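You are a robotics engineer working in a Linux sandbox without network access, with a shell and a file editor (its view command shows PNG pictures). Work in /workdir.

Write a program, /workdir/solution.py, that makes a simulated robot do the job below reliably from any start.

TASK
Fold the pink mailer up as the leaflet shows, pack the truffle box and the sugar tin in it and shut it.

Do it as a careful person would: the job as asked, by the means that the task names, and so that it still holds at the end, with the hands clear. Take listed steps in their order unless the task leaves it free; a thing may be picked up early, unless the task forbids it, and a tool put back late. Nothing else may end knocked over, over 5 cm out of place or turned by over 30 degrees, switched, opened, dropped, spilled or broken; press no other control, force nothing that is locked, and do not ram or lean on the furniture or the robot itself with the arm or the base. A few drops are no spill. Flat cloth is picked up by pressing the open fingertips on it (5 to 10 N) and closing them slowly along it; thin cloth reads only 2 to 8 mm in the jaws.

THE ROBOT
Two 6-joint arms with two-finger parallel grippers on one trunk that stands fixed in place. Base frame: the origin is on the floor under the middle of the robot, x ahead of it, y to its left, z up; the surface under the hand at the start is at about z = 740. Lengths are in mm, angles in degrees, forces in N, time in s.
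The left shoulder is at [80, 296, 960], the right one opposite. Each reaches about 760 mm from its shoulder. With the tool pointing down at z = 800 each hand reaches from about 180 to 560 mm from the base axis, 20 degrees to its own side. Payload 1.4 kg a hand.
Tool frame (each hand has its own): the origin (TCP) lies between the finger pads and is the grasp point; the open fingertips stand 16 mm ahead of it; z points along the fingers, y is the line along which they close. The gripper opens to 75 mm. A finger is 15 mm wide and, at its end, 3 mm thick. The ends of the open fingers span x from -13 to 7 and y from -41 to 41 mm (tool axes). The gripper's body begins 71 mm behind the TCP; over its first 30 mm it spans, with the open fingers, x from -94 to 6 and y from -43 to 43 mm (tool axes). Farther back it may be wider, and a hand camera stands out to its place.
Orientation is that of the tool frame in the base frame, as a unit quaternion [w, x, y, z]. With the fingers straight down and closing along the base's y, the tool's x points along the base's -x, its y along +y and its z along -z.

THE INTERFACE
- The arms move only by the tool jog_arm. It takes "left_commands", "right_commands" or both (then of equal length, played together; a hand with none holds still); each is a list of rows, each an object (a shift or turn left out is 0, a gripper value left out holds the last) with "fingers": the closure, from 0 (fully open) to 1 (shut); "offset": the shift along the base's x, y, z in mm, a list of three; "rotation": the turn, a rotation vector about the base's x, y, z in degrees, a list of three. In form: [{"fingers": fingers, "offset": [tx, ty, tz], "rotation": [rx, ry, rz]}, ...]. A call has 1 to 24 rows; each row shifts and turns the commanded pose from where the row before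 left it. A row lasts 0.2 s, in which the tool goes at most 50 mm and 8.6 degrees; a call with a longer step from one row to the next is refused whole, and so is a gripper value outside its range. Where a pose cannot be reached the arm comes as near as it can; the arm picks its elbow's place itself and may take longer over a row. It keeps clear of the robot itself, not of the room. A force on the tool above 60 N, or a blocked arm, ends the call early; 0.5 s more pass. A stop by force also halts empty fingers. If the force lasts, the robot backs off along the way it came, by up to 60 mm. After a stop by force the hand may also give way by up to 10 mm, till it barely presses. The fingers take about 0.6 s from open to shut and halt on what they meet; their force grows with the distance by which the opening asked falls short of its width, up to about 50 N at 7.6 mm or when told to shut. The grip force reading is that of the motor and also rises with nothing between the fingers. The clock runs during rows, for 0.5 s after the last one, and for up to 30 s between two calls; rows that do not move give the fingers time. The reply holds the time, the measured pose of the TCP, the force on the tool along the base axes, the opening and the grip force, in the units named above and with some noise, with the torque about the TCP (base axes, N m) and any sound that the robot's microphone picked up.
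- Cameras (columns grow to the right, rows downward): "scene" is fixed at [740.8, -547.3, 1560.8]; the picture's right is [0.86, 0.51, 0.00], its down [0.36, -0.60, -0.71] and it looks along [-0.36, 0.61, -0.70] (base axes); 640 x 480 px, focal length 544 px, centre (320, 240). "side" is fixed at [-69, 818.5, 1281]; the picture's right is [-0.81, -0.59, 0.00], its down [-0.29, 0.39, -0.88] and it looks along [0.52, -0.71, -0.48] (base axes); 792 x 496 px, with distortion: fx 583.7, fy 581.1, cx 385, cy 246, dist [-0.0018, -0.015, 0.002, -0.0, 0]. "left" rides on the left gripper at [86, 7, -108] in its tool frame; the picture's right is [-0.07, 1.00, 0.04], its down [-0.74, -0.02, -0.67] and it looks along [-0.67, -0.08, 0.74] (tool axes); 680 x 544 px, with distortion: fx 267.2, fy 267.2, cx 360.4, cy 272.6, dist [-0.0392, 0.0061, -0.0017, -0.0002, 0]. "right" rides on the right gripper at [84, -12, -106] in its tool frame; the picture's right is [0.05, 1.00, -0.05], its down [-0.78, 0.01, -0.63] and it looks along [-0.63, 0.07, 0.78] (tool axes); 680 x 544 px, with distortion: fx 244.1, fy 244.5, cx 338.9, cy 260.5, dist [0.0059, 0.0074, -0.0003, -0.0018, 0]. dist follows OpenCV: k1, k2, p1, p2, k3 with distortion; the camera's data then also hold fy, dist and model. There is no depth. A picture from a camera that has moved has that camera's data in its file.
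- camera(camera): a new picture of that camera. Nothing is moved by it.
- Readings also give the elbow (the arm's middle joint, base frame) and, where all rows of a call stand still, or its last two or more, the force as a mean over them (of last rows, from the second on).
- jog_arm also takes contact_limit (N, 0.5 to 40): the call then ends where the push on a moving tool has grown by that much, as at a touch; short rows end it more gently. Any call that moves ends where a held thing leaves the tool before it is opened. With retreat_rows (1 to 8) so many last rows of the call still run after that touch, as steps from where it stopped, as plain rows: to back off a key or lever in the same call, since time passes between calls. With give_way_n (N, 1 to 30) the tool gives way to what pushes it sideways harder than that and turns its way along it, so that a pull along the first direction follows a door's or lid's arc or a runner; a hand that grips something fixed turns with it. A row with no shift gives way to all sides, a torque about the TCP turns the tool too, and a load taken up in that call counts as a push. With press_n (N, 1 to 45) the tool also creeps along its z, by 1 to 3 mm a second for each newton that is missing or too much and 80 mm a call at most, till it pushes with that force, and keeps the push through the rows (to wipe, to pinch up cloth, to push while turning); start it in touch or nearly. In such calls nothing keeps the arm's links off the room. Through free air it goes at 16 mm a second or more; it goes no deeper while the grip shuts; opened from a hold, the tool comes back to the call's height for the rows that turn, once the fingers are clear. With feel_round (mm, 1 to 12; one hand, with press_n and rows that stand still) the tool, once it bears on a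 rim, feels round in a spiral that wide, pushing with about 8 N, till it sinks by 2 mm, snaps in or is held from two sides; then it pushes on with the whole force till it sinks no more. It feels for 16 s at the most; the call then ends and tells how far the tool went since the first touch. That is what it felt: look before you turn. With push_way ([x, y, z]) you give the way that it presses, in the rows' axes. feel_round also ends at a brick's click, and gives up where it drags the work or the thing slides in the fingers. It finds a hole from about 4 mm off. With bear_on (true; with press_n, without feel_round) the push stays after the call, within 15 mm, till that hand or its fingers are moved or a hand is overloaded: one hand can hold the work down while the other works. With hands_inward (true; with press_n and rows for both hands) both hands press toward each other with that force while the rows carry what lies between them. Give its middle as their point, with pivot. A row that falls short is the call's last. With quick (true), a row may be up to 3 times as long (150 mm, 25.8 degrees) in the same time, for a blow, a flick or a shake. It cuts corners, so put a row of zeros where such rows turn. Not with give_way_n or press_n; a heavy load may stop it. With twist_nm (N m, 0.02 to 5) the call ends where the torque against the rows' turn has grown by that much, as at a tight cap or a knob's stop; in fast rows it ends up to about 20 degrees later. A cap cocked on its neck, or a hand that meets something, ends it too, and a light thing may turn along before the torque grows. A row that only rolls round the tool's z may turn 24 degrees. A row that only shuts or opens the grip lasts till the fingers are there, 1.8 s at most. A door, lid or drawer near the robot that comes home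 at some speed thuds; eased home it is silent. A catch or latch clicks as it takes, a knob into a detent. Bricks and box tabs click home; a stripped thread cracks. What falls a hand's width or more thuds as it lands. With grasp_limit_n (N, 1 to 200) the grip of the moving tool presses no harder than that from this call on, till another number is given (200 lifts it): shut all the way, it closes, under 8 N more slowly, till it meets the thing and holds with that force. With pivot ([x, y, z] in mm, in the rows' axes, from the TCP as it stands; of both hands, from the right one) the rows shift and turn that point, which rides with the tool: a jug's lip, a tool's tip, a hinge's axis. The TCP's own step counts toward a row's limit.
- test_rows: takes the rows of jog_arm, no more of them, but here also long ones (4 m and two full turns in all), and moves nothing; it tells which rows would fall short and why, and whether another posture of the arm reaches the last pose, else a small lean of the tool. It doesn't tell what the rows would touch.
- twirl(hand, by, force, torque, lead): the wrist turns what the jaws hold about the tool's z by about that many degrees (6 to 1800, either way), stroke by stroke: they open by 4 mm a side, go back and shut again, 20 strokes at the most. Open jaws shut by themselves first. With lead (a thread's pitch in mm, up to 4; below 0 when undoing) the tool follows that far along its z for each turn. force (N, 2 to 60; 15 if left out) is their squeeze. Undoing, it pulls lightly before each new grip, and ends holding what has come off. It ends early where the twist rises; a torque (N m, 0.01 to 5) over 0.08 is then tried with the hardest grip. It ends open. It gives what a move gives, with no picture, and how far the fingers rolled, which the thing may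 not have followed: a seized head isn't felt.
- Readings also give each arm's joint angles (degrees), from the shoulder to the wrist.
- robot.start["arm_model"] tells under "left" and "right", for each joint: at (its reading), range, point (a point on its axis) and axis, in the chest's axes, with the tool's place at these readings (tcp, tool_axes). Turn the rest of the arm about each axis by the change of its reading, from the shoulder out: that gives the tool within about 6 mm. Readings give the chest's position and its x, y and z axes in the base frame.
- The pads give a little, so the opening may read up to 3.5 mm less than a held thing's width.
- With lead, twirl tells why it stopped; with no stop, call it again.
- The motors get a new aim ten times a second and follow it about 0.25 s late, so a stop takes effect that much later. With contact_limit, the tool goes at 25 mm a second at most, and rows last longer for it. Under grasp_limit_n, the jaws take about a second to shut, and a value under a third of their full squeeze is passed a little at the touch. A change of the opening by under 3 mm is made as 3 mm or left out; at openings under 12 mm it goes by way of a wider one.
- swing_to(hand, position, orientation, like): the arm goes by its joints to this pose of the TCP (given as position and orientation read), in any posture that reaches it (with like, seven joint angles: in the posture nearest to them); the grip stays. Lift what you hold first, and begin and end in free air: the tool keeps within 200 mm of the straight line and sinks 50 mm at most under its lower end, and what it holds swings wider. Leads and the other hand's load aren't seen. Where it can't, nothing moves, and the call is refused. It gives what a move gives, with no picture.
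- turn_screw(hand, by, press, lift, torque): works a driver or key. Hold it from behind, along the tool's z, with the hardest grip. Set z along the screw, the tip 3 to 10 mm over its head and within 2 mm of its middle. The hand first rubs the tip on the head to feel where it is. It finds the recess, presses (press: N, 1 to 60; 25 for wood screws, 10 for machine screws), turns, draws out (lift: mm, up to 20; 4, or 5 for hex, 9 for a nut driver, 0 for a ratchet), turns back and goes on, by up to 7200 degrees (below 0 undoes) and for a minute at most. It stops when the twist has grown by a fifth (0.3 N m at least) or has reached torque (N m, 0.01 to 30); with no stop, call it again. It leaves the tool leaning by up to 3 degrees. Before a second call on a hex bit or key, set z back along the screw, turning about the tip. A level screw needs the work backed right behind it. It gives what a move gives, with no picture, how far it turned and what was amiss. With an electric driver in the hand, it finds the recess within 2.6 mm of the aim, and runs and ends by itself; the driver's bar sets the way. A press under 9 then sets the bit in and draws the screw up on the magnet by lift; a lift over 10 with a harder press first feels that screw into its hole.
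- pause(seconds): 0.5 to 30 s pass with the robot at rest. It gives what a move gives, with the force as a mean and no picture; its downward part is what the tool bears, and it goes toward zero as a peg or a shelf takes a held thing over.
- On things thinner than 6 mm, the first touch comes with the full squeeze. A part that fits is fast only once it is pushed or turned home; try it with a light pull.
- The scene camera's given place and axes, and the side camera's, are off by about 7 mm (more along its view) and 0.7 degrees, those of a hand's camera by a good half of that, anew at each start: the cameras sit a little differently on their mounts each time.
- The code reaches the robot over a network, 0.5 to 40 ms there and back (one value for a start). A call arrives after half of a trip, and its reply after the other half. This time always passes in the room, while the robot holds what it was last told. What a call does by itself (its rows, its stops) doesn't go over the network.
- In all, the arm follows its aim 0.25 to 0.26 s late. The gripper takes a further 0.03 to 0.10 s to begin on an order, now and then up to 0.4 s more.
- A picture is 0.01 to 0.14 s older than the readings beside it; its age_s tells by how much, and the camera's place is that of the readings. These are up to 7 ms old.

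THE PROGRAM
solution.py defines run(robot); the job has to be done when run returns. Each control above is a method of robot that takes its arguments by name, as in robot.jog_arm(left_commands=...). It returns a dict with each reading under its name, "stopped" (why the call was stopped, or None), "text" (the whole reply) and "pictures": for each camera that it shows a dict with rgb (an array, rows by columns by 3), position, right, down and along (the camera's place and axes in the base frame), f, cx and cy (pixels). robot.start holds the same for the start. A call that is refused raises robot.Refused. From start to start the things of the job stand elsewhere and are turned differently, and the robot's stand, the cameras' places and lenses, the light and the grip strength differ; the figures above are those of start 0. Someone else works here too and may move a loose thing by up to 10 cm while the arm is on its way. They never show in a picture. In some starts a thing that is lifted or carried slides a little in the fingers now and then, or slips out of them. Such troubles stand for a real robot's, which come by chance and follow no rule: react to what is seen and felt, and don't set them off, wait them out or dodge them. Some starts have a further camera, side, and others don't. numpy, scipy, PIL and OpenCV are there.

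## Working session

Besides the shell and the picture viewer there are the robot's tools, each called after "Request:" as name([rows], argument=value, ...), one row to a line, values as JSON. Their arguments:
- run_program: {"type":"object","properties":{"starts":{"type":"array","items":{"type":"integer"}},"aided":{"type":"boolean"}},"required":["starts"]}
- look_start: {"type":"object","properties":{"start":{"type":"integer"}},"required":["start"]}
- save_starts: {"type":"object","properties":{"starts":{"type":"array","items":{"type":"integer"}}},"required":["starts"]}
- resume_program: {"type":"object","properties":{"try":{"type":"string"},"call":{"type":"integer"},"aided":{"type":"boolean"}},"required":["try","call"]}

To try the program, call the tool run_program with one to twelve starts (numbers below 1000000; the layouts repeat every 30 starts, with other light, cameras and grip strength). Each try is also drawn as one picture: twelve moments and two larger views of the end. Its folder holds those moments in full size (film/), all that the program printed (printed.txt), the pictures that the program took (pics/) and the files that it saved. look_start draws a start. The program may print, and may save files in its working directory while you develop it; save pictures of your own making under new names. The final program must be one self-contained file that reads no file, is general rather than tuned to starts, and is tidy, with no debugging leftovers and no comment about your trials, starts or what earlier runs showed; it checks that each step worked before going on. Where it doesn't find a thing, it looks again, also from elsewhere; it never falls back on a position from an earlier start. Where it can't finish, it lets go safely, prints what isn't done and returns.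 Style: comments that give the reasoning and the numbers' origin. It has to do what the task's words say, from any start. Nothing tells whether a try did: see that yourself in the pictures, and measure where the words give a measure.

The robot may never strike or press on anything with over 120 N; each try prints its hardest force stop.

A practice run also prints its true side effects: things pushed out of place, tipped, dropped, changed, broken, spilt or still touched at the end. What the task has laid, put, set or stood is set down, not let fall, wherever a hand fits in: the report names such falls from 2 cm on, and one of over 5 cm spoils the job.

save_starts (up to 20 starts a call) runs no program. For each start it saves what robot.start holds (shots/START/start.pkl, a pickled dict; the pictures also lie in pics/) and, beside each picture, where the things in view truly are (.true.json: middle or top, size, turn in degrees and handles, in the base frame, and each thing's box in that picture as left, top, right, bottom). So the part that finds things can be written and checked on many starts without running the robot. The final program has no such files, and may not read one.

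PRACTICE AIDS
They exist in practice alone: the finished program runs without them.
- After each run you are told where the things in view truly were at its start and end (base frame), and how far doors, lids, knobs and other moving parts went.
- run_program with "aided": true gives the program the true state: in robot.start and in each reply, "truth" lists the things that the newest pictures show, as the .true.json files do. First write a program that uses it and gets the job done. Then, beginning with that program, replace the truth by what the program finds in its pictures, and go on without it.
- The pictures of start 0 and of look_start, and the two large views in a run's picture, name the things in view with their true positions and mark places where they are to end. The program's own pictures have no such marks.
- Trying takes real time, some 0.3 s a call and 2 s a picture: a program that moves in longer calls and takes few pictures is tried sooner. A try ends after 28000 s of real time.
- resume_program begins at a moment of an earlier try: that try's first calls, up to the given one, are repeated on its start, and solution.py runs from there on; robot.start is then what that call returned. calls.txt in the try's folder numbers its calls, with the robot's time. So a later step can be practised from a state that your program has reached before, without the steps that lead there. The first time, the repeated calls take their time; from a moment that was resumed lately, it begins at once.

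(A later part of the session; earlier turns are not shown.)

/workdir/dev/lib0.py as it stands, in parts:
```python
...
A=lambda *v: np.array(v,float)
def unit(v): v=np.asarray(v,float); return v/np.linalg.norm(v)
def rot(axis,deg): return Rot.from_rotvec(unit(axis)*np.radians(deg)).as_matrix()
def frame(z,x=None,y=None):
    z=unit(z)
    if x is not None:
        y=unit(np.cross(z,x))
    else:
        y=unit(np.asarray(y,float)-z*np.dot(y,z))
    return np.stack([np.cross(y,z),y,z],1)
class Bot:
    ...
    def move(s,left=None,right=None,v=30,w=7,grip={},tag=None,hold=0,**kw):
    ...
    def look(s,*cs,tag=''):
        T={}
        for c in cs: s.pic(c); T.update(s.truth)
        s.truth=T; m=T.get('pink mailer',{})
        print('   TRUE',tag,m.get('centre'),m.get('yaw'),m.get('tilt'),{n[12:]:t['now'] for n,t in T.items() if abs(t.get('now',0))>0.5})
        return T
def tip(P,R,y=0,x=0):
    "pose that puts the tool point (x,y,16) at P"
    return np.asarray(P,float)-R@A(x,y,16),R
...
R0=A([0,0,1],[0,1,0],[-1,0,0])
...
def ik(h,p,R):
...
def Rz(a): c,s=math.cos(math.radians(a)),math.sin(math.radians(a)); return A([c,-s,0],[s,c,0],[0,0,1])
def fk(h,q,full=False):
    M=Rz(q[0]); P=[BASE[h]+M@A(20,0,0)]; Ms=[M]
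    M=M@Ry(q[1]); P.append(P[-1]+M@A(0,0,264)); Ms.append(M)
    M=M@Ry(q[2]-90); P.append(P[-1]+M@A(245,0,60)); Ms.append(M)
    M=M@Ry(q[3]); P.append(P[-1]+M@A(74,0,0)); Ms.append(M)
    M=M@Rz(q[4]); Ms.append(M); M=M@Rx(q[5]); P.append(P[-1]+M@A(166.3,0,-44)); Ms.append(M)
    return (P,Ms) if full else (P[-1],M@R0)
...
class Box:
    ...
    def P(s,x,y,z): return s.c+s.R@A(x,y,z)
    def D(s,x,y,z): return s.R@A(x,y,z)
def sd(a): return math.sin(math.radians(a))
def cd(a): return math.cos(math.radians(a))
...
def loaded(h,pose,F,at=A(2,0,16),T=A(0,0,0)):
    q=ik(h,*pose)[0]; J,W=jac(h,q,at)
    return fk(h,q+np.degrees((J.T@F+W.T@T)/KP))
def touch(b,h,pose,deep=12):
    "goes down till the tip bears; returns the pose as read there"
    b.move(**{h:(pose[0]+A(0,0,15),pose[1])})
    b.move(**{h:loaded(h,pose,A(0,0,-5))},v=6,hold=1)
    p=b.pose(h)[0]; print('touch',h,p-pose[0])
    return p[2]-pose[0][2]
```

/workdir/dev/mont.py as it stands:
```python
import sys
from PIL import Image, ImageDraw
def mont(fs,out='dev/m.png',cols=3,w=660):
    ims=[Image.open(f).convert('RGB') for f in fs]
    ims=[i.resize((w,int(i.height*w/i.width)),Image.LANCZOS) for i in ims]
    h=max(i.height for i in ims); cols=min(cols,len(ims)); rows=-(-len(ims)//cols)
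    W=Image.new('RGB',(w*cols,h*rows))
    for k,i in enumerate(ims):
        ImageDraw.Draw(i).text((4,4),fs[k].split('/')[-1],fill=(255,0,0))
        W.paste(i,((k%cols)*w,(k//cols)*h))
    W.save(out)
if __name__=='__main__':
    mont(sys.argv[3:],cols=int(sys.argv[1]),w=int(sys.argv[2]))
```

Request:
run_program(starts=[7], aided=true)

```text
start 7: the program ran to its end; ended at 39 s after 39 calls; force stops 0; side effects: gift is still touched; picture: runs/008_start7/film.png
truly, at the start (base frame, mm): pink mailer middle [440.0, 1.0, 741.0], turned -106.0 degrees; truffle box middle [646.0, 117.0, 750.0], turned -171.0 degrees; pink mailer inside top [444.0, 0.0, 742.0], turned -106.0 degrees; sugar tin middle [593.0, -299.0, 748.0], turned -90.0 degrees; white globe middle [393.0, -542.0, 765.0], turned -64.0 degrees; battery middle [256.0, -564.0, 754.0], turned -61.0 degrees; white globe middle [420.0, -596.0, 765.0], turned -64.0 degrees; battery middle [220.0, -584.0, 754.0], turned -61.0 degrees; battery rest middle [237.0, -574.0, 747.0], turned -61.0 degrees; white globe middle [448.0, -515.0, 765.0], turned -64.0 degrees; globe holder middle [434.0, -556.0, 745.0], turned -154.0 degrees; pink mailer left front ear middle [384.0, 138.0, 741.0], turned to -0.0 degrees (shut 90.0, open 0.0); white globe middle [475.0, -570.0, 765.0], turned -64.0 degrees; pink mailer front wall middle [351.0, 26.0, 741.0], turned to 0.0 degrees (shut 90.0, open 0.0); pink mailer left outer wall middle [475.0, 123.0, 741.0], turned to -0.0 degrees (shut 90.0, open 0.0); pink mailer left wall top middle [485.0, 158.0, 741.0], turned to -0.0 degrees (shut 90.0, open 0.0)
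truly, at the end (base frame, mm): pink mailer middle [449.0, -4.0, 741.0], turned -100.0 degrees; truffle box middle [646.0, 124.0, 750.0], turned -171.0 degrees; pink mailer inside top [452.0, -5.0, 742.0], turned -100.0 degrees; sugar tin middle [593.0, -299.0, 748.0], turned -90.0 degrees; pink mailer left outer wall middle [472.0, 121.0, 741.0], turned to 0.0 degrees (shut 90.0, open 0.0); pink mailer left back ear middle [559.0, 94.0, 741.0], turned to 0.0 degrees (shut 90.0, open 0.0); pink mailer left wall top middle [478.0, 157.0, 741.0], turned to -0.0 degrees (shut 90.0, open 0.0); pink mailer front wall middle [358.0, 12.0, 741.0], turned to -0.0 degrees (shut 90.0, open 0.0); pink mailer right front ear middle [338.0, -102.0, 741.0], turned to 0.0 degrees (shut 90.0, open 0.0); pink mailer back wall middle [540.0, -21.0, 741.0], turned to -0.0 degrees (shut 90.0, open 0.0); pink mailer left inner wall middle [485.0, 193.0, 741.0], turned to -0.0 degrees (shut 90.0, open 0.0); pink mailer left front ear middle [380.0, 127.0, 741.0], turned to 0.0 degrees (shut 90.0, open 0.0); pink mailer left lid wing middle [649.0, 68.0, 741.0], turned to 0.0 degrees (shut 90.0, open 0.0); pink mailer right outer wall middle [426.0, -129.0, 741.0], turned to 0.0 degrees (shut 90.0, open 0.0); pink mailer lid middle [629.0, -37.0, 741.0], turned to 0.0 degrees (shut 90.0, open 0.0); pink mailer right wall top middle [419.0, -165.0, 741.0], turned to -0.0 degrees (shut 90.0, open 0.0)
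truly, parts that move: pink mailer left front ear turns from 90 (shut) to 0 (open) degrees: -0 at the start, -0 to -0 on the way, 0 at the end; pink mailer front wall turns from 90 (shut) to 0 (open) degrees: 0 at the start, 0 to 0 on the way, -0 at the end; pink mailer left outer wall turns from 90 (shut) to 0 (open) degrees: -0 at the start, -0 to -0 on the way, 0 at the end; pink mailer left wall top turns from 90 (shut) to 0 (open) degrees: -0 at the start, -0 to -0 on the way, -0 at the end; pink mailer right front ear turns from 90 (shut) to 0 (open) degrees: -0 at the start, -0 to -0 on the way, 0 at the end; pink mailer left back ear turns from 90 (shut) to 0 (open) degrees: 0 at the start, 0 to 0 on the way, 0 at the end; pink mailer back wall turns from 90 (shut) to 0 (open) degrees: -0 at the start, -0 to -0 on the way, -0 at the end; pink mailer left inner wall turns from 90 (shut) to 0 (open) degrees: -0 at the start, -0 to -0 on the way, -0 at the end
ft [-5.   0.8  1.3]
   7.8 hold left [490.1, 66.9, 759.6] err [ 27.3 -13.8  50.6] F [0.2, -0.1, 4.4] T [0.01, 0.12, 0.01] dq [-0.2 -5.  -2.7  1.1  1.1 -0.3] w 0.0  ['left hand out of reach, approached as far as the arm can: row 1 (row 1: the arm would meet the other arm; short by 8.0 mm and 1.0 degrees)']
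touch right [-4.3 -0.7  1.4]
  11.3 ease right [278.8, -17.9, 757.2] err [-1.7 -2.2  3.8] F [-0.6, -0.7, 1.0] T [-0.02, 0.03, -0.05] dq [ 0.  -0.7  0.2  1.   0.3  0.1] w 0.0  
  12.9 in right [288.7, -17.5, 756.6] err [-3.5  1.2  1.7] F [-0.6, 0.3, 0.6] T [0.0, 0.06, -0.02] dq [ 0.3 -0.5  0.2  0.2  0.4  0.5] w 0.0  
  14.0 in right [295.7, -21.1, 756.2] err [-4.2 -0.2  1.2] F [-1.3, 2.3, -0.4] T [-0.01, 0.05, -0.08] dq [ 0.4 -0.5  0.4  0.4  0.3  0.4] w 0.0  
  15.2 in right [302.3, -22.8, 758.0] err [-3.6 -0.7  0.6] F [-1.2, -0.4, 1.0] T [0.03, 0.08, 0.01] dq [ 0.3 -0.3  0.4  0.4  0.3  0.2] w 0.0  
   TRUE  [449.0, -4.0, 741.0] -100.0 0 {}
  16.8 a10 right [303.5, -22.6, 766.8] err [-1.7 -0.6 -3.6] F [-1.5, -5.1, -1.0] T [0.11, -0.06, 0.0] dq [ 0.2  0.4  0.4 -0.6  0.1  0.1] w 0.0  
   TRUE  [449.0, -4.0, 741.0] -100.0 0 {}
  18.2 a20 right [305.0, -22.9, 778.0] err [-1.5 -0.4 -3. ] F [-0.1, -0.3, -1.0] T [0.07, -0.03, -0.05] dq [ 0.2  0.4  0.2 -0.3 -0.3  0.3] w 0.0  
   TRUE  [449.0, -4.0, 741.0] -100.0 0 {}
  19.6 a30 right [308.2, -24.5, 787.7] err [-1.4 -1.  -3.2] F [-0.6, -0.7, -1.9] T [0.05, -0.08, -0.04] dq [ 0.1  0.3  0.4 -0.6 -0.3  0.3] w 0.0  
   TRUE  [449.0, -4.0, 741.0] -100.0 0 {}
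  21.2 a45 right [316.3, -27.3, 799.1] err [-1.  -1.3 -2.3] F [-0.1, 0.8, -1.9] T [0.04, -0.08, -0.02] dq [ 0.2  0.3  0.2 -0.2 -0.3  0. ] w 0.0  
   TRUE  [449.0, -4.0, 741.0] -100.0 0 {}
  22.6 a60 right [326.9, -29.9, 801.2] err [-1.1 -0.6  0.8] F [-3.3, -3.0, 1.0] T [-0.02, -0.04, -0.04] dq [ 0.3 -0.1  0.2  0.2 -0.7  0.4] w 0.0  
   TRUE  [449.0, -4.0, 741.0] -100.0 0 {}
  24.4 a75 right [342.1, -34.6, 802.8] err [-1.5 -0.8  2.4] F [2.1, 4.2, -1.9] T [0.08, -0.08, -0.03] dq [ 0.2 -0.5  0.2  0.5 -0.4  0.4] w 0.0  
   TRUE  [449.0, -4.0, 741.0] -100.0 0 {}
  26.3 a90 right [358.9, -39.4, 802.9] err [-1.3 -0.9  2.5] F [-1.8, -2.3, 0.4] T [-0.03, -0.05, -0.04] dq [ 0.3 -0.4  0.2  0.4 -0.5  0.4] w 0.0  
   TRUE  [449.0, -4.0, 741.0] -100.0 0 {}
  28.5 off right [287.4, -16.7, 798.8] err [ 0.2  0.9 -1.6] F [1.2, 2.3, -0.7] T [0.04, 0.08, 0.05] dq [-0.2  0.2 -0.1 -0.3  0.5 -0.2] w 0.0  
   TRUE  [449.0, -4.0, 741.0] -100.0 0 {}
   TRUE  [449.0, -4.0, 741.0] -100.0 0 {}
```

```bash
cd /workdir && cat > dev/e.py <<'E'
def run(robot):
    b=Bot(robot); B=Box((440,1,739.5),-106)
    RL=frame(B.D(0,sd(10),-cd(10)),x=B.D(0,-1,0))
    RR=frame(B.D(0,sd(25),-cd(25)),x=B.D(1,0,0))
    RL=frame(B.D(sd(10),0,-cd(10)),x=B.D(-1,0,0))
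    X=25
    b.move(left=tip(B.P(-70,60,100),RL),right=tip(B.P(X,-142,100),RR),grip={'left':75,'right':0})
    zl=touch(b,'left',tip(B.P(-70,60,3),RL))
    b.move(left=loaded('left',tip(B.P(-70,60,3+zl),RL),A(0,0,-15)),v=8,tag='hold',hold=2)
    z=touch(b,'right',tip(B.P(X,-142,0),RR))
    b.move(right=tip(B.P(X,-142,z-2),RR))
    b.move(right=loaded('right',tip(B.P(X,-126,z-3),RR),B.D(0,3.5,0)),tag='in',v=3)
    b.look('right','scene')
    for a in (10,20,30,45,60,90):
        b.move(right=loaded('right',tip(B.P(X,-59-67*cd(a),z+min(45,67*sd(a))),RR),B.D(0,3.5*max(0,1-a/60),0)),tag='a%d'%a,v=3)
        b.look('right','scene')
    b.move(right=tip(B.P(X,-135,z+45),RR),v=10)
    b.look('right','scene')
    robot.pause(seconds=10)
    b.look('right','scene')
E
cat dev/lib0.py dev/e.py > solution.py
```

```text
(no output)
```

Request:
run_program(starts=[7], aided=true)

```text
start 7: the program ran to its end; ended at 37 s after 34 calls; force stops 0; side effects: none; picture: runs/009_start7/film.png
truly, at the start (base frame, mm): pink mailer middle [440.0, 1.0, 741.0], turned -106.0 degrees; truffle box middle [646.0, 117.0, 750.0], turned -171.0 degrees; pink mailer inside top [444.0, 0.0, 742.0], turned -106.0 degrees; sugar tin middle [593.0, -299.0, 748.0], turned -90.0 degrees; white globe middle [393.0, -542.0, 765.0], turned -64.0 degrees; battery middle [256.0, -564.0, 754.0], turned -61.0 degrees; white globe middle [420.0, -596.0, 765.0], turned -64.0 degrees; battery middle [220.0, -584.0, 754.0], turned -61.0 degrees; battery rest middle [237.0, -574.0, 747.0], turned -61.0 degrees; white globe middle [448.0, -515.0, 765.0], turned -64.0 degrees; globe holder middle [434.0, -556.0, 745.0], turned -154.0 degrees; pink mailer left front ear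 middle [384.0, 138.0, 741.0], turned to -0.0 degrees (shut 90.0, open 0.0); white globe middle [475.0, -570.0, 765.0], turned -64.0 degrees; pink mailer front wall middle [351.0, 26.0, 741.0], turned to 0.0 degrees (shut 90.0, open 0.0); pink mailer left outer wall middle [475.0, 123.0, 741.0], turned to -0.0 degrees (shut 90.0, open 0.0); pink mailer left wall top middle [485.0, 158.0, 741.0], turned to -0.0 degrees (shut 90.0, open 0.0)
truly, at the end (base frame, mm): pink mailer middle [440.0, 1.0, 741.0], turned -106.0 degrees; truffle box middle [646.0, 117.0, 750.0], turned -171.0 degrees; pink mailer inside top [444.0, 0.0, 742.0], turned -106.0 degrees; sugar tin middle [593.0, -299.0, 748.0], turned -90.0 degrees; pink mailer right front ear middle [321.0, -86.0, 741.0], turned to 0.0 degrees (shut 90.0, open 0.0); pink mailer left outer wall middle [476.0, 123.0, 741.0], turned to -0.0 degrees (shut 90.0, open 0.0); pink mailer left back ear middle [560.0, 87.0, 741.0], turned to 0.0 degrees (shut 90.0, open 0.0); pink mailer front wall middle [352.0, 26.0, 741.0], turned to -0.0 degrees (shut 90.0, open 0.0); pink mailer left wall top middle [486.0, 158.0, 741.0], turned to -0.0 degrees (shut 90.0, open 0.0); pink mailer back wall middle [529.0, -25.0, 741.0], turned to 0.0 degrees (shut 90.0, open 0.0); pink mailer left inner wall middle [496.0, 193.0, 741.0], turned to -0.0 degrees (shut 90.0, open 0.0); pink mailer left front ear middle [385.0, 138.0, 741.0], turned to -0.0 degrees (shut 90.0, open 0.0); pink mailer right outer wall middle [405.0, -121.0, 741.0], turned to -0.0 degrees (shut 90.0, open 0.0); pink mailer left lid wing middle [647.0, 53.0, 741.0], turned to 0.0 degrees (shut 90.0, open 0.0); pink mailer right wall top middle [395.0, -156.0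, 741.0], turned to -0.0 degrees (shut 90.0, open 0.0); pink mailer lid middle [617.0, -50.0, 741.0], turned to 0.0 degrees (shut 90.0, open 0.0)
truly, parts that move: pink mailer left front ear turns from 90 (shut) to 0 (open) degrees: -0 at the start, -0 to -0 on the way, -0 at the end; pink mailer front wall turns from 90 (shut) to 0 (open) degrees: 0 at the start, 0 to 0 on the way, -0 at the end; pink mailer left outer wall turns from 90 (shut) to 0 (open) degrees: -0 at the start, -0 to -0 on the way, -0 at the end; pink mailer left wall top turns from 90 (shut) to 0 (open) degrees: -0 at the start, -0 to -0 on the way, -0 at the end; pink mailer right front ear turns from 90 (shut) to 0 (open) degrees: -0 at the start, -0 to -0 on the way, 0 at the end; pink mailer left back ear turns from 90 (shut) to 0 (open) degrees: 0 at the start, 0 to 0 on the way, 0 at the end; pink mailer back wall turns from 90 (shut) to 0 (open) degrees: -0 at the start, -0 to -0 on the way, 0 at the end; pink mailer left inner wall turns from 90 (shut) to 0 (open) degrees: -0 at the start, -0 to -0 on the way, -0 at the end
touch left [-21.6   8.2  48.3]
   7.0 hold left [496.0, 62.6, 806.5] err [ 5.5 -3.5 56.6] F [-0.1, 0.0, -0.1] T [0.07, 0.03, 0.0] dq [ -0.4 -13.4  13.1  -8.4   2.1 -10.6] w 75.0  ['left hand out of reach, approached as far as the arm can: row 1 (row 1: the arm would meet the other arm; short by 7.0 mm and 2.0 degrees)']
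touch right [ -3.2 -39.4   3.6]
  13.3 in right [321.6, -25.6, 767.8] err [  1.3 -35.4   7.5] F [1.9, 5.7, -1.1] T [-0.05, 0.13, -0.04] dq [-3.6 -6.2  8.8 -3.4  1.9  1.5] w 0.0  
   TRUE  [440.0, 1.0, 741.0] -106.0 0 {}
  14.9 a10 right [318.8, -28.9, 776.1] err [ -0.  -39.    2.2] F [-0.3, -0.9, -4.0] T [0.05, -0.02, 0.02] dq [-3.5 -5.4  8.9 -3.3  1.4  1.5] w 0.0  
   TRUE  [440.0, 1.0, 741.0] -106.0 0 {}
  16.3 a20 right [320.0, -28.8, 786.1] err [  0.7 -38.7   1.9] F [-2.9, -3.8, 0.6] T [0.05, -0.04, -0.02] dq [-3.5 -5.4  9.  -3.5  0.9  1.7] w 0.0  
   TRUE  [440.0, 1.0, 741.0] -106.0 0 {}
  17.7 a30 right [322.2, -29.7, 795.3] err [  0.6 -38.9   1.4] F [-0.3, -0.9, -1.8] T [0.05, -0.09, -0.06] dq [-3.7 -5.4  8.9 -3.3  1.2  1.8] w 0.0  
   TRUE  [440.0, 1.0, 741.0] -106.0 0 {}
  19.4 a45 right [328.0, -31.6, 805.8] err [ -0.1 -38.9   1.8] F [0.2, 0.9, -0.9] T [0.01, -0.05, -0.07] dq [-3.6 -5.6  8.9 -3.2  1.   1.6] w 0.0  
   TRUE  [440.0, 1.0, 741.0] -106.0 0 {}
  20.8 a60 right [338.9, -32.9, 809.2] err [  1.2 -37.2   6.6] F [-2.6, -3.8, -0.2] T [0.03, -0.08, -0.04] dq [-3.6 -6.   8.5 -2.8  0.9  1.5] w 0.0  
   TRUE  [440.0, 1.0, 741.0] -106.0 0 {}
  23.8 a90 right [371.2, -42.9, 809.7] err [  1.3 -38.    7.1] F [1.3, 3.2, -1.9] T [0.03, -0.12, -0.04] dq [-3.8 -5.7  7.9 -2.4  0.8  1.4] w 0.0  
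   TRUE  [440.0, 1.0, 741.0] -106.0 0 {}
   TRUE  [440.0, 1.0, 741.0] -106.0 0 {}
   TRUE  [440.0, 1.0, 741.0] -106.0 0 {}
```

```bash
cd /workdir && ls runs/009_start7/film runs/009_start7/pics | tr '\n' ' '; python3 dev/mont.py 3 660 runs/009_start7/film/02* $(ls runs/009_start7/pics/*scene.png | sed -n 2p) runs/008_start7/film/03*
```

```text
runs/009_start7/film: 00_0s.png 01_5s.png 02_11s.png 03_15s.png 04_16s.png 05_18s.png 06_19s.png 07_21s.png 08_24s.png 09_37s.png 10_37s.png 11_37s.png  runs/009_start7/pics: 000_left.json 000_left.png 000_right.json 000_right.png 000_scene.json 000_scene.png 000_side.json 000_side.png 011_right.json 011_right.png 012_scene.json 012_scene.png 014_right.json 014_right.png 015_scene.json 015_scene.png 017_right.json 017_right.png 018_scene.json 018_scene.png 020_right.json 020_right.png 021_scene.json 021_scene.png 023_right.json 023_right.png 024_scene.json 024_scene.png 026_right.json 026_right.png 027_scene.json 027_scene.png 029_right.json 029_right.png 030_scene.json 030_scene.png 032_right.json 032_right.png 033_scene.json 033_scene.png 036_right.json 036_right.png 037_scene.json 037_scene.png 
```

View /workdir/dev/m.png

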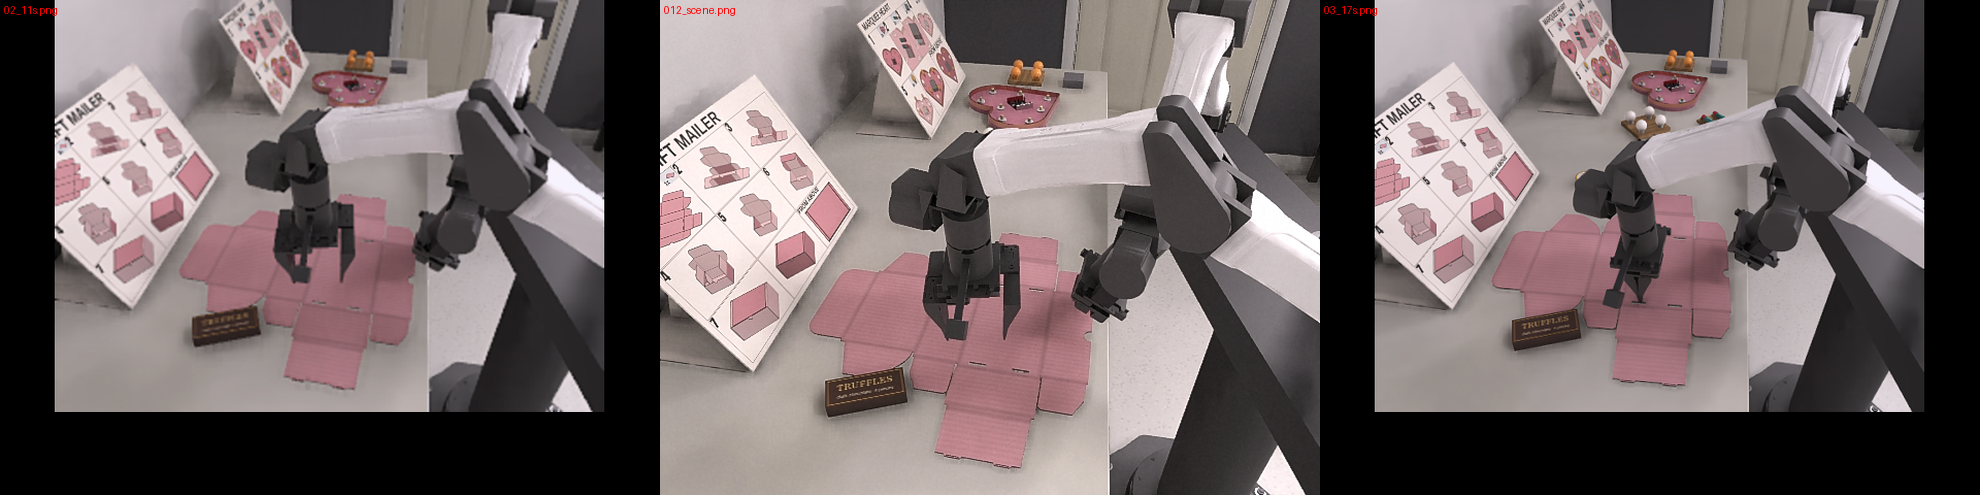

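```bash
cd /workdir && cat > dev/e.py <<'E'
def rows(cur,poses):
    out=[]
    for P,R in poses:
        out.append({'offset':(P-cur[0]).tolist(),'rotation':Rot.from_matrix(R@cur[1].T).as_rotvec(degrees=True).tolist()}); cur=(P,R)
    return out
def run(robot):
    b=Bot(robot); rng=np.random.default_rng(0)
    D=frame(A(0,0,-1),x=A(-1,0,0))
    b.move(left=(A(350,330,900),D),right=(A(350,-330,900),D),grip={'left':0,'right':0})
    def rnd(h,P):
        for i in range(50):
            a=rng.uniform(0,360); R=rot(A(cd(a),sd(a),0),rng.uniform(0,60))@Rz(rng.uniform(-150,150))@D
            if ik(h,P,R)[1]>5: return R
    def jpath(h,pose,n=5):
        q0=ik(h,*b.cmd[h])[0]; q1=ik(h,*pose)[0]
        return [fk(h,q0+(q1-q0)*(i+1)/n) for i in range(n)]
    out=[]; t=time.time()
    while len(out)<700 and time.time()-t<400:
        P=A(rng.uniform(300,500),rng.uniform(-100,60),rng.uniform(755,850)); R=rnd('right',P)
        if R is None: continue
        Q=P+rng.normal(0,35,3); d=unit(A(0,1,0.2)+rng.normal(0,.5,3))*300; RL=rnd('left',Q)
        if RL is None or ik('left',Q+d,RL)[1]<5: continue
        rr=jpath('right',(P,R)); rr+=[rr[-1]]*6
        ll=[b.cmd['left']]*5+jpath('left',(Q+d,RL))+[(Q,RL)]
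        r=robot.test_rows(left_commands=rows(b.cmd['left'],ll),right_commands=rows(b.cmd['right'],rr))
        out.append((ll,rr,r['text']))
        if len(out)<8: print(r['text'])
    print(len(out),time.time()-t)
    pickle.dump(out,open('c.pkl','wb'))
E
cat dev/lib0.py dev/e.py > solution.py
```

```text
(no output)
```

Request:
run_program(starts=[7])

```text
start 7: the program ran to its end; ended at 25 s after 701 calls; force stops 0; side effects: none; picture: runs/010_start7/film.png
truly, at the start (base frame, mm): pink mailer middle [440.0, 1.0, 741.0], turned -106.0 degrees; truffle box middle [646.0, 117.0, 750.0], turned -171.0 degrees; pink mailer inside top [444.0, 0.0, 742.0], turned -106.0 degrees; sugar tin middle [593.0, -299.0, 748.0], turned -90.0 degrees; white globe middle [393.0, -542.0, 765.0], turned -64.0 degrees; battery middle [256.0, -564.0, 754.0], turned -61.0 degrees; white globe middle [420.0, -596.0, 765.0], turned -64.0 degrees; battery middle [220.0, -584.0, 754.0], turned -61.0 degrees; battery rest middle [237.0, -574.0, 747.0], turned -61.0 degrees; white globe middle [448.0, -515.0, 765.0], turned -64.0 degrees; globe holder middle [434.0, -556.0, 745.0], turned -154.0 degrees; pink mailer left front ear middle [384.0, 138.0, 741.0], turned to -0.0 degrees (shut 90.0, open 0.0); white globe middle [475.0, -570.0, 765.0], turned -64.0 degrees; pink mailer front wall middle [351.0, 26.0, 741.0], turned to 0.0 degrees (shut 90.0, open 0.0); pink mailer left outer wall middle [475.0, 123.0, 741.0], turned to -0.0 degrees (shut 90.0, open 0.0); pink mailer left wall top middle [485.0, 158.0, 741.0], turned to -0.0 degrees (shut 90.0, open 0.0)
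truly, at the end (base frame, mm): pink mailer middle [440.0, 1.0, 741.0], turned -106.0 degrees; truffle box middle [646.0, 117.0, 750.0], turned -171.0 degrees; pink mailer inside top [444.0, 0.0, 742.0], turned -106.0 degrees; sugar tin middle [593.0, -299.0, 748.0], turned -90.0 degrees; copper post middle [457.0, 350.0, 770.0], turned 12.0 degrees; pink mailer right inner wall middle [385.0, -192.0, 741.0], turned to 0.0 degrees (shut 90.0, open 0.0); pink mailer right wall top middle [395.0, -157.0, 741.0], turned to 0.0 degrees (shut 90.0, open 0.0); white globe middle [448.0, -515.0, 765.0], turned -64.0 degrees; pink mailer left front ear middle [384.0, 138.0, 741.0], turned to -0.0 degrees (shut 90.0, open 0.0); white globe middle [393.0, -542.0, 765.0], turned -64.0 degrees; copper post middle [452.0, 522.0, 770.0], turned -7.0 degrees; pink mailer left inner wall middle [495.0, 193.0, 741.0], turned to -0.0 degrees (shut 90.0, open 0.0); pink mailer right outer wall middle [405.0, -121.0, 741.0], turned to -0.0 degrees (shut 90.0, open 0.0); pink mailer left wall top middle [485.0, 158.0, 741.0], turned to -0.0 degrees (shut 90.0, open 0.0); globe holder middle [434.0, -556.0, 745.0], turned -154.0 degrees; pink mailer left outer wall middle [475.0, 123.0, 741.0], turned to -0.0 degrees (shut 90.0, open 0.0)
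truly, parts that move: pink mailer left front ear turns from 90 (shut) to 0 (open) degrees: -0 at the start, -0 to -0 on the way, -0 at the end; pink mailer front wall turns from 90 (shut) to 0 (open) degrees: 0 at the start, 0 to 0 on the way, 0 at the end; pink mailer left outer wall turns from 90 (shut) to 0 (open) degrees: -0 at the start, -0 to -0 on the way, -0 at the end; pink mailer left wall top turns from 90 (shut) to 0 (open) degrees: -0 at the start, -0 to -0 on the way, -0 at the end; pink mailer right inner wall turns from 90 (shut) to 0 (open) degrees: 0 at the start, 0 to 0 on the way, 0 at the end; pink mailer right wall top turns from 90 (shut) to 0 (open) degrees: 0 at the start, 0 to 0 on the way, 0 at the end; pink mailer left inner wall turns from 90 (shut) to 0 (open) degrees: -0 at the start, -0 to -0 on the way, -0 at the end; pink mailer right outer wall turns from 90 (shut) to 0 (open) degrees: -0 at the start, -0 to -0 on the way, -0 at the end
every row is in reach
every row is in reach
left hand would fall short: row 11 (row 11: the arm would meet the other arm; short by 124.0 mm and 0.0 degrees; another posture of the arm reaches the last pose)
left hand would fall short: row 11 (row 11: the arm would meet the other arm; short by 83.0 mm and 0.0 degrees; another posture of the arm reaches the last pose)
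left hand would fall short: row 11 (row 11: the arm would meet the other arm; short by 205.0 mm and 0.0 degrees; another posture of the arm reaches the last pose)
left hand would fall short: row 11 (row 11: the arm would meet the other arm; short by 61.0 mm and 0.0 degrees; another posture of the arm reaches the last pose)
every row is in reach
700 88.81378245353699
```

```bash
cd /workdir && cat > dev/cfit.py <<'E'
import sys,re; sys.path.insert(0,'dev')
from lib0 import *
from collections import Counter,defaultdict
out=pickle.load(open('runs/010_start7/c.pkl','rb'))
print(Counter(m for o in out for m in re.findall(r'row \d+: ([a-z ]+)',o[2])))
def seg(a,b,r,nm,n=None):
    a,b=np.array(a,float),np.array(b,float); n=n or int(np.linalg.norm(b-a)/max(r*.5,5))+2
    return [(a+(b-a)*t,r,nm) for t in np.linspace(0,1,n)]
def spheres(h,q):
    P,M=fk(h,q,True); S=[]; R=M[5]@R0
    def add(o,Q,L): S.extend((o+Q@p,r,nm) for p,r,nm in L)
    add(P[0],M[1],seg((0,0,0),(0,0,264),33,'upper'))
    add(P[1],M[2],seg((0,0,0),(60,0,60),42,'elbow')+seg((60,0,60),(245,0,60),30,'fore'))
    add(P[2],M[3],seg((0,0,0),(0,0,1),36,'j4')+seg((74,0,50),(74,0,70),32,'j5'))
    add(P[4],R,seg((-44,0,-166),(-44,0,-95),29,'motor')+seg((-16,0,-120),(86,0,-120),5,'bar')+seg((92,0,-118),(92,0,-119),15,'cam'))
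    for y in (-30,0,30): add(P[4],R,seg((-82,y,-68),(-6,y,-68),13,'rail'))
    add(P[4],R,seg((2,0,12),(-3,0,-20),5,'tip')+seg((2,0,12),(-30,0,-20),5,'tip')+seg((-8,0,-35),(-45,0,-40),15,'fing'))
    return np.array([s[0] for s in S]),np.array([s[1] for s in S]),[s[2] for s in S]
def dist(l,r):
    a,ra,na=spheres('left',ik('left',*l)[0]); b,rb,nb=spheres('right',ik('right',*r)[0])
    D=np.linalg.norm(a[:,None]-b[None],axis=2)-ra[:,None]-rb[None]; i,j=np.unravel_index(D.argmin(),D.shape)
    return D[i,j],tuple(sorted((na[i],nb[j])))
if __name__=='__main__':
  G=defaultdict(list); F=defaultdict(list)
  for ll,rr,t in out:
    m=re.match(r'left hand would fall short: row 11 \(row 11: the arm would meet the other arm; short by ([\d.]+) mm and ([\d.]+)',t)
    if m and 'right hand' not in t:
        Q=ll[-1][0]+unit(ll[-2][0]-ll[-1][0])*float(m[1]); d,k=dist((Q,ll[-1][1]),rr[-1]); G[k].append(d)
    elif t.startswith('every'):
        d,k=min(dist((ll[-1][0]+(ll[-2][0]-ll[-1][0])*s,ll[-1][1]),rr[-1]) for s in np.linspace(0,1,12)); F[k].append(d)
  for k in sorted(G,key=lambda k:-len(G[k])): print(k,len(G[k]),np.percentile(G[k],[0,25,50,75,100]),'free min',np.sort(F[k])[:3])
E
python3 dev/cfit.py
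```

```text
Counter({'the arm would meet the other arm': 495, 'the arm would meet the robot': 66})
('j5', 'rail') 73 [-8.9  1.6  5.   8.9 19.1] free min []
('rail', 'rail') 63 [-24.  -18.5 -13.6  -2.2  15.9] free min [-22.9 -22.9 -22.4]
('j5', 'j5') 60 [-8.3  0.8  4.9  8.5 20.7] free min [-0.4 11.5]
('cam', 'motor') 31 [-38.6 -15.3  -9.   -5.3   2.6] free min [-29.2 -20.7  -8.9]
('j4', 'j5') 26 [ 5.5 12.9 15.1 17.5 20.7] free min []
('fing', 'rail') 25 [-24.2 -14.6 -10.2  -1.8   9.7] free min [-25.7 -24.2 -22.4]
('cam', 'j5') 24 [-13.1  -7.4  -3.9   4.   10.8] free min [-6.7  0.8 13.5]
('j5', 'motor') 23 [-6.3  1.4  6.3 13.5 17.6] free min []
('motor', 'rail') 21 [-34.1 -25.8 -15.2   2.5  19.4] free min [-24.8  15.8]
('j4', 'rail') 16 [ 7.4 12.3 13.7 17.9 21.7] free min []
('rail', 'tip') 12 [-16.4 -15.2  -9.   -6.   16.5] free min [-16.2 -14.5 -13.8]
('bar', 'rail') 11 [-15.6  -9.9  -7.9  -4.2  15.1] free min [-16.9 -16.  -13.1]
('fore', 'j5') 11 [ 2.2  5.1  8.4 15.3 15.8] free min []
('bar', 'j5') 9 [-5.5 -1.2  2.1  3.2  7.9] free min []
('j5', 'tip') 9 [-1.9  5.1  6.4 10.2 18.1] free min []
('cam', 'rail') 8 [-18.6 -16.9 -14.   -7.5   0.1] free min [-25.1 -18.7 -17. ]
('fing', 'j5') 7 [ 1.7  5.2  8.6  9.8 22.8] free min []
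('cam', 'j4') 6 [ 4.1  5.5  8.3  9.8 16.6] free min []
('bar', 'motor') 4 [-26.5 -26.1 -20.6 -14.7 -13.1] free min [-26.1]
('fing', 'tip') 4 [-18.1 -11.7  -9.5  -7.6  -2.3] free min [-19.3 -18.4 -16.9]
('cam', 'fing') 3 [-7.3 -6.5 -5.8 -3.6 -1.5] free min []
('j4', 'tip') 3 [13.6 15.3 17.  17.1 17.2] free min []
('cam', 'cam') 3 [-6.1 -1.7  2.7  7.5 12.2] free min [-7.6 11.6 15.2]
('bar', 'cam') 3 [-11.2 -10.7 -10.2  -5.9  -1.6] free min [-9.3]
('motor', 'tip') 2 [-27.2 -22.  -16.9 -11.7  -6.6] free min []
('cam', 'tip') 1 [-5.1 -5.1 -5.1 -5.1 -5.1] free min []
('fore', 'tip') 1 [17.8 17.8 17.8 17.8 17.8] free min []
('fore', 'rail') 1 [2.9 2.9 2.9 2.9 2.9] free min []
('elbow', 'j5') 1 [28.6 28.6 28.6 28.6 28.6] free min []
('tip', 'tip') 1 [-8.4 -8.4 -8.4 -8.4 -8.4] free min [-5.7 -5.5 -5.5]
('bar', 'bar') 1 [-7.2 -7.2 -7.2 -7.2 -7.2] free min [-6.1]
('bar', 'fing') 1 [-10.4 -10.4 -10.4 -10.4 -10.4] free min []
```

```bash
cd /workdir
cat > dev/t.py <<'E'
import sys; sys.path.insert(0,'dev')
from cfit import *
B=Box((440,1,739.5),-106)
RL=frame(B.D(sd(10),0,-cd(10)),x=B.D(-1,0,0))
RR=frame(B.D(0,sd(25),-cd(25)),x=B.D(1,0,0))
print(dist((A(496,62.6,806),RL),tip(B.P(25,-142,100),RR)))
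print(dist((A(470,80,717),RL),tip(B.P(60,-142,100),RR)))
RR=frame(B.D(-sd(15),sd(25),-cd(25)),x=B.D(1,0,0))
L=loaded('left',tip(B.P(-70,60,3),RL),A(0,0,-15))
for z in (0,50): print(dist(L,tip(B.P(25,-142,z),RR)))
E
python3 dev/t.py; sed -i 's/RR=frame(B.D(0,sd(25)/RR=frame(B.D(-sd(15),sd(25)/; s/B.P(X,-142,100)/B.P(X,-142,50)/' dev/e.py; cat dev/lib0.py dev/e.py > solution.py
```

```text
Counter({'the arm would meet the other arm': 495, 'the arm would meet the robot': 66})
(np.float64(16.281061805979874), ('elbow', 'j5'))
(np.float64(32.36409510777942), ('elbow', 'j5'))
(np.float64(47.93483043658719), ('elbow', 'j5'))
(np.float64(19.38626382118379), ('elbow', 'j5'))
```

Request:
run_program(starts=[7], aided=true)

```text
start 7: the program ran to its end; ended at 25 s after 701 calls; force stops 0; side effects: none; picture: runs/011_start7/film.png
truly, at the start (base frame, mm): pink mailer middle [440.0, 1.0, 741.0], turned -106.0 degrees; truffle box middle [646.0, 117.0, 750.0], turned -171.0 degrees; pink mailer inside top [444.0, 0.0, 742.0], turned -106.0 degrees; sugar tin middle [593.0, -299.0, 748.0], turned -90.0 degrees; white globe middle [393.0, -542.0, 765.0], turned -64.0 degrees; battery middle [256.0, -564.0, 754.0], turned -61.0 degrees; white globe middle [420.0, -596.0, 765.0], turned -64.0 degrees; battery middle [220.0, -584.0, 754.0], turned -61.0 degrees; battery rest middle [237.0, -574.0, 747.0], turned -61.0 degrees; white globe middle [448.0, -515.0, 765.0], turned -64.0 degrees; globe holder middle [434.0, -556.0, 745.0], turned -154.0 degrees; pink mailer left front ear middle [384.0, 138.0, 741.0], turned to -0.0 degrees (shut 90.0, open 0.0); white globe middle [475.0, -570.0, 765.0], turned -64.0 degrees; pink mailer front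 wall middle [351.0, 26.0, 741.0], turned to 0.0 degrees (shut 90.0, open 0.0); pink mailer left outer wall middle [475.0, 123.0, 741.0], turned to -0.0 degrees (shut 90.0, open 0.0); pink mailer left wall top middle [485.0, 158.0, 741.0], turned to -0.0 degrees (shut 90.0, open 0.0)
truly, at the end (base frame, mm): pink mailer middle [440.0, 1.0, 741.0], turned -106.0 degrees; truffle box middle [646.0, 117.0, 750.0], turned -171.0 degrees; pink mailer inside top [444.0, 0.0, 742.0], turned -106.0 degrees; sugar tin middle [593.0, -299.0, 748.0], turned -90.0 degrees; copper post middle [457.0, 350.0, 770.0], turned 12.0 degrees; pink mailer right inner wall middle [385.0, -192.0, 741.0], turned to 0.0 degrees (shut 90.0, open 0.0); pink mailer right wall top middle [395.0, -157.0, 741.0], turned to 0.0 degrees (shut 90.0, open 0.0); white globe middle [448.0, -515.0, 765.0], turned -64.0 degrees; pink mailer left front ear middle [384.0, 138.0, 741.0], turned to -0.0 degrees (shut 90.0, open 0.0); white globe middle [393.0, -542.0, 765.0], turned -64.0 degrees; copper post middle [452.0, 522.0, 770.0], turned -7.0 degrees; pink mailer left inner wall middle [495.0, 193.0, 741.0], turned to -0.0 degrees (shut 90.0, open 0.0); pink mailer right outer wall middle [405.0, -121.0, 741.0], turned to -0.0 degrees (shut 90.0, open 0.0); pink mailer left wall top middle [485.0, 158.0, 741.0], turned to -0.0 degrees (shut 90.0, open 0.0); globe holder middle [434.0, -556.0, 745.0], turned -154.0 degrees; pink mailer left outer wall middle [475.0, 123.0, 741.0], turned to -0.0 degrees (shut 90.0, open 0.0)
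truly, parts that move: pink mailer left front ear turns from 90 (shut) to 0 (open) degrees: -0 at the start, -0 to -0 on the way, -0 at the end; pink mailer front wall turns from 90 (shut) to 0 (open) degrees: 0 at the start, 0 to 0 on the way, 0 at the end; pink mailer left outer wall turns from 90 (shut) to 0 (open) degrees: -0 at the start, -0 to -0 on the way, -0 at the end; pink mailer left wall top turns from 90 (shut) to 0 (open) degrees: -0 at the start, -0 to -0 on the way, -0 at the end; pink mailer right inner wall turns from 90 (shut) to 0 (open) degrees: 0 at the start, 0 to 0 on the way, 0 at the end; pink mailer right wall top turns from 90 (shut) to 0 (open) degrees: 0 at the start, 0 to 0 on the way, 0 at the end; pink mailer left inner wall turns from 90 (shut) to 0 (open) degrees: -0 at the start, -0 to -0 on the way, -0 at the end; pink mailer right outer wall turns from 90 (shut) to 0 (open) degrees: -0 at the start, -0 to -0 on the way, -0 at the end
every row is in reach
every row is in reach
left hand would fall short: row 11 (row 11: the arm would meet the other arm; short by 124.0 mm and 0.0 degrees; another posture of the arm reaches the last pose)
left hand would fall short: row 11 (row 11: the arm would meet the other arm; short by 83.0 mm and 0.0 degrees; another posture of the arm reaches the last pose)
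left hand would fall short: row 11 (row 11: the arm would meet the other arm; short by 205.0 mm and 0.0 degrees; another posture of the arm reaches the last pose)
left hand would fall short: row 11 (row 11: the arm would meet the other arm; short by 61.0 mm and 0.0 degrees; another posture of the arm reaches the last pose)
every row is in reach
700 90.62787389755249
```

```bash
cd /workdir && cat > dev/e.py <<'E'
def run(robot):
    b=Bot(robot); B=Box((440,1,739.5),-106)
    RR=frame(B.D(-sd(15),sd(25),-cd(25)),x=B.D(1,0,0))
    RL=frame(B.D(sd(10),0,-cd(10)),x=B.D(-1,0,0))
    X=55
    b.move(left=tip(B.P(-70,60,100),RL),right=tip(B.P(X,-142,60),RR),grip={'left':75,'right':0})
    zl=touch(b,'left',tip(B.P(-70,60,3),RL))
    b.move(left=loaded('left',tip(B.P(-70,60,3+zl),RL),A(0,0,-15)),v=8,tag='hold',hold=2)
    z=touch(b,'right',tip(B.P(X,-142,0),RR))
    b.move(right=tip(B.P(X,-142,z-2),RR))
    b.move(right=loaded('right',tip(B.P(X,-126,z-3),RR),B.D(0,3.5,0)),tag='in',v=3)
    b.look('right','scene')
    for a in (10,20,30,45,60,90):
        b.move(right=loaded('right',tip(B.P(X,-59-67*cd(a),z+min(45,67*sd(a))),RR),B.D(0,3.5*max(0,1-a/60),0)),tag='a%d'%a,v=3)
        b.look('right','scene')
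    b.move(right=tip(B.P(X,-135,z+45),RR),v=10)
    b.look('right','scene')
    robot.pause(seconds=10)
    b.look('right','scene')
E
cat dev/lib0.py dev/e.py > solution.py
```

```text
(no output)
```

Request:
run_program(starts=[7], aided=true)

```text
start 7: the program ran to its end; ended at 40 s after 34 calls; force stops 0; side effects: gift back is still touched; picture: runs/012_start7/film.png
truly, at the start (base frame, mm): pink mailer middle [440.0, 1.0, 741.0], turned -106.0 degrees; truffle box middle [646.0, 117.0, 750.0], turned -171.0 degrees; pink mailer inside top [444.0, 0.0, 742.0], turned -106.0 degrees; sugar tin middle [593.0, -299.0, 748.0], turned -90.0 degrees; white globe middle [393.0, -542.0, 765.0], turned -64.0 degrees; battery middle [256.0, -564.0, 754.0], turned -61.0 degrees; white globe middle [420.0, -596.0, 765.0], turned -64.0 degrees; battery middle [220.0, -584.0, 754.0], turned -61.0 degrees; battery rest middle [237.0, -574.0, 747.0], turned -61.0 degrees; white globe middle [448.0, -515.0, 765.0], turned -64.0 degrees; globe holder middle [434.0, -556.0, 745.0], turned -154.0 degrees; pink mailer left front ear middle [384.0, 138.0, 741.0], turned to -0.0 degrees (shut 90.0, open 0.0); white globe middle [475.0, -570.0, 765.0], turned -64.0 degrees; pink mailer front wall middle [351.0, 26.0, 741.0], turned to 0.0 degrees (shut 90.0, open 0.0); pink mailer left outer wall middle [475.0, 123.0, 741.0], turned to -0.0 degrees (shut 90.0, open 0.0); pink mailer left wall top middle [485.0, 158.0, 741.0], turned to -0.0 degrees (shut 90.0, open 0.0)
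truly, at the end (base frame, mm): pink mailer middle [452.0, -12.0, 741.0], turned -101.0 degrees; truffle box middle [646.0, 117.0, 750.0], turned -171.0 degrees; pink mailer inside top [456.0, -13.0, 742.0], turned -101.0 degrees; sugar tin middle [593.0, -299.0, 748.0], turned -90.0 degrees; pink mailer left back ear middle [563.0, 86.0, 741.0], turned to 0.0 degrees (shut 90.0, open 0.0); pink mailer left outer wall middle [475.0, 113.0, 741.0], turned to 0.0 degrees (shut 90.0, open 0.0); pink mailer front wall middle [361.0, 5.0, 741.0], turned to -0.0 degrees (shut 90.0, open 0.0); pink mailer back wall middle [543.0, -29.0, 741.0], turned to -0.0 degrees (shut 90.0, open 0.0); pink mailer left wall top middle [482.0, 149.0, 741.0], turned to -0.0 degrees (shut 90.0, open 0.0); pink mailer right front ear middle [341.0, -109.0, 741.0], turned to -0.0 degrees (shut 90.0, open 0.0); pink mailer left inner wall middle [489.0, 185.0, 741.0], turned to -0.0 degrees (shut 90.0, open 0.0); pink mailer left lid wing middle [652.0, 60.0, 741.0], turned to 0.0 degrees (shut 90.0, open 0.0); pink mailer left front ear middle [384.0, 119.0, 741.0], turned to 0.0 degrees (shut 90.0, open 0.0); pink mailer lid middle [632.0, -45.0, 741.0], turned to 0.0 degrees (shut 90.0, open 0.0); pink mailer right outer wall middle [429.0, -137.0, 741.0], turned to -0.0 degrees (shut 90.0, open 0.0); pink mailer right wall top middle [422.0, -173.0, 741.0], turned to 0.0 degrees (shut 90.0, open 0.0)
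truly, parts that move: pink mailer left front ear turns from 90 (shut) to 0 (open) degrees: -0 at the start, -0 to -0 on the way, 0 at the end; pink mailer front wall turns from 90 (shut) to 0 (open) degrees: 0 at the start, 0 to 0 on the way, -0 at the end; pink mailer left outer wall turns from 90 (shut) to 0 (open) degrees: -0 at the start, -0 to -0 on the way, 0 at the end; pink mailer left wall top turns from 90 (shut) to 0 (open) degrees: -0 at the start, -0 to -0 on the way, -0 at the end; pink mailer right front ear turns from 90 (shut) to 0 (open) degrees: -0 at the start, -0 to -0 on the way, -0 at the end; pink mailer left back ear turns from 90 (shut) to 0 (open) degrees: 0 at the start, 0 to 0 on the way, 0 at the end; pink mailer back wall turns from 90 (shut) to 0 (open) degrees: -0 at the start, -0 to -0 on the way, -0 at the end; pink mailer right outer wall turns from 90 (shut) to 0 (open) degrees: -0 at the start, -0 to -0 on the way, -0 at the end
touch left [-3.3  0.6  3.2]
   9.9 hold left [513.7, 55.4, 758.8] err [ 28.2 -13.5  53.4] F [-2.5, 0.4, 14.2] T [-0.05, -0.43, 0.01] dq [-0.1 -6.7  0.8 -2.1  1.1 -0.8] w 74.8  
touch right [-4.8 -2.   3.9]
  16.3 in right [304.9, -24.4, 759.1] err [-5.6 -1.8 -1.8] F [-1.8, -5.1, 1.8] T [0.08, 0.11, 0.12] dq [ 0.3 -0.2  0.2  1.   0.7  0.3] w 0.0  
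   TRUE  [452.0, -11.0, 741.0] -101.0 0 {}
  17.9 a10 right [307.3, -22.2, 770.7] err [-1.8  0.2 -3.7] F [0.4, 0.8, -1.5] T [0.09, 0.0, 0.04] dq [ 0.2  0.6  0.2 -0.5  0.1  0.3] w 0.0  
   TRUE  [452.0, -12.0, 741.0] -101.0 0 {}
  19.3 a20 right [307.3, -23.1, 780.7] err [-2.4 -0.5 -3.9] F [0.3, -0.6, -2.0] T [0.04, 0.0, -0.02] dq [ 0.4  0.6  0.2 -0.5 -0.6  0.6] w 0.0  
   TRUE  [452.0, -12.0, 741.0] -101.0 0 {}
  20.7 a30 right [310.2, -25.5, 790.6] err [-1.9 -2.2 -3.6] F [-1.1, -1.2, -2.9] T [0.04, -0.08, -0.04] dq [ 0.4  0.6  0.2 -0.2 -0.8  0.4] w 0.0  
   TRUE  [452.0, -12.0, 741.0] -101.0 0 {}
  22.4 a45 right [316.6, -27.0, 801.3] err [-2.2 -1.6 -2.8] F [1.9, 6.3, -4.6] T [0.0, -0.11, -0.14] dq [ 0.3  0.2  0.5 -0.4 -0.2  0.4] w 0.0  
   TRUE  [452.0, -12.0, 741.0] -101.0 0 {}
  23.8 a60 right [326.4, -30.4, 802.9] err [-2.1 -2.   0.5] F [-1.8, -1.6, 0.3] T [-0.03, -0.01, -0.04] dq [ 0.3 -0.4  0.7 -0.1 -0.4  0.5] w 0.0  
   TRUE  [452.0, -12.0, 741.0] -101.0 0 {}
  26.8 a90 right [359.0, -38.5, 803.3] err [-1.7 -0.8  0.9] F [-2.1, -1.0, 0.2] T [-0.03, -0.01, -0.01] dq [ 0.3 -0.3  0.3  0.  -0.5  0.5] w 0.0  
   TRUE  [452.0, -12.0, 741.0] -101.0 0 {}
   TRUE  [452.0, -12.0, 741.0] -101.0 0 {}
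   TRUE  [452.0, -12.0, 741.0] -101.0 0 {}
```

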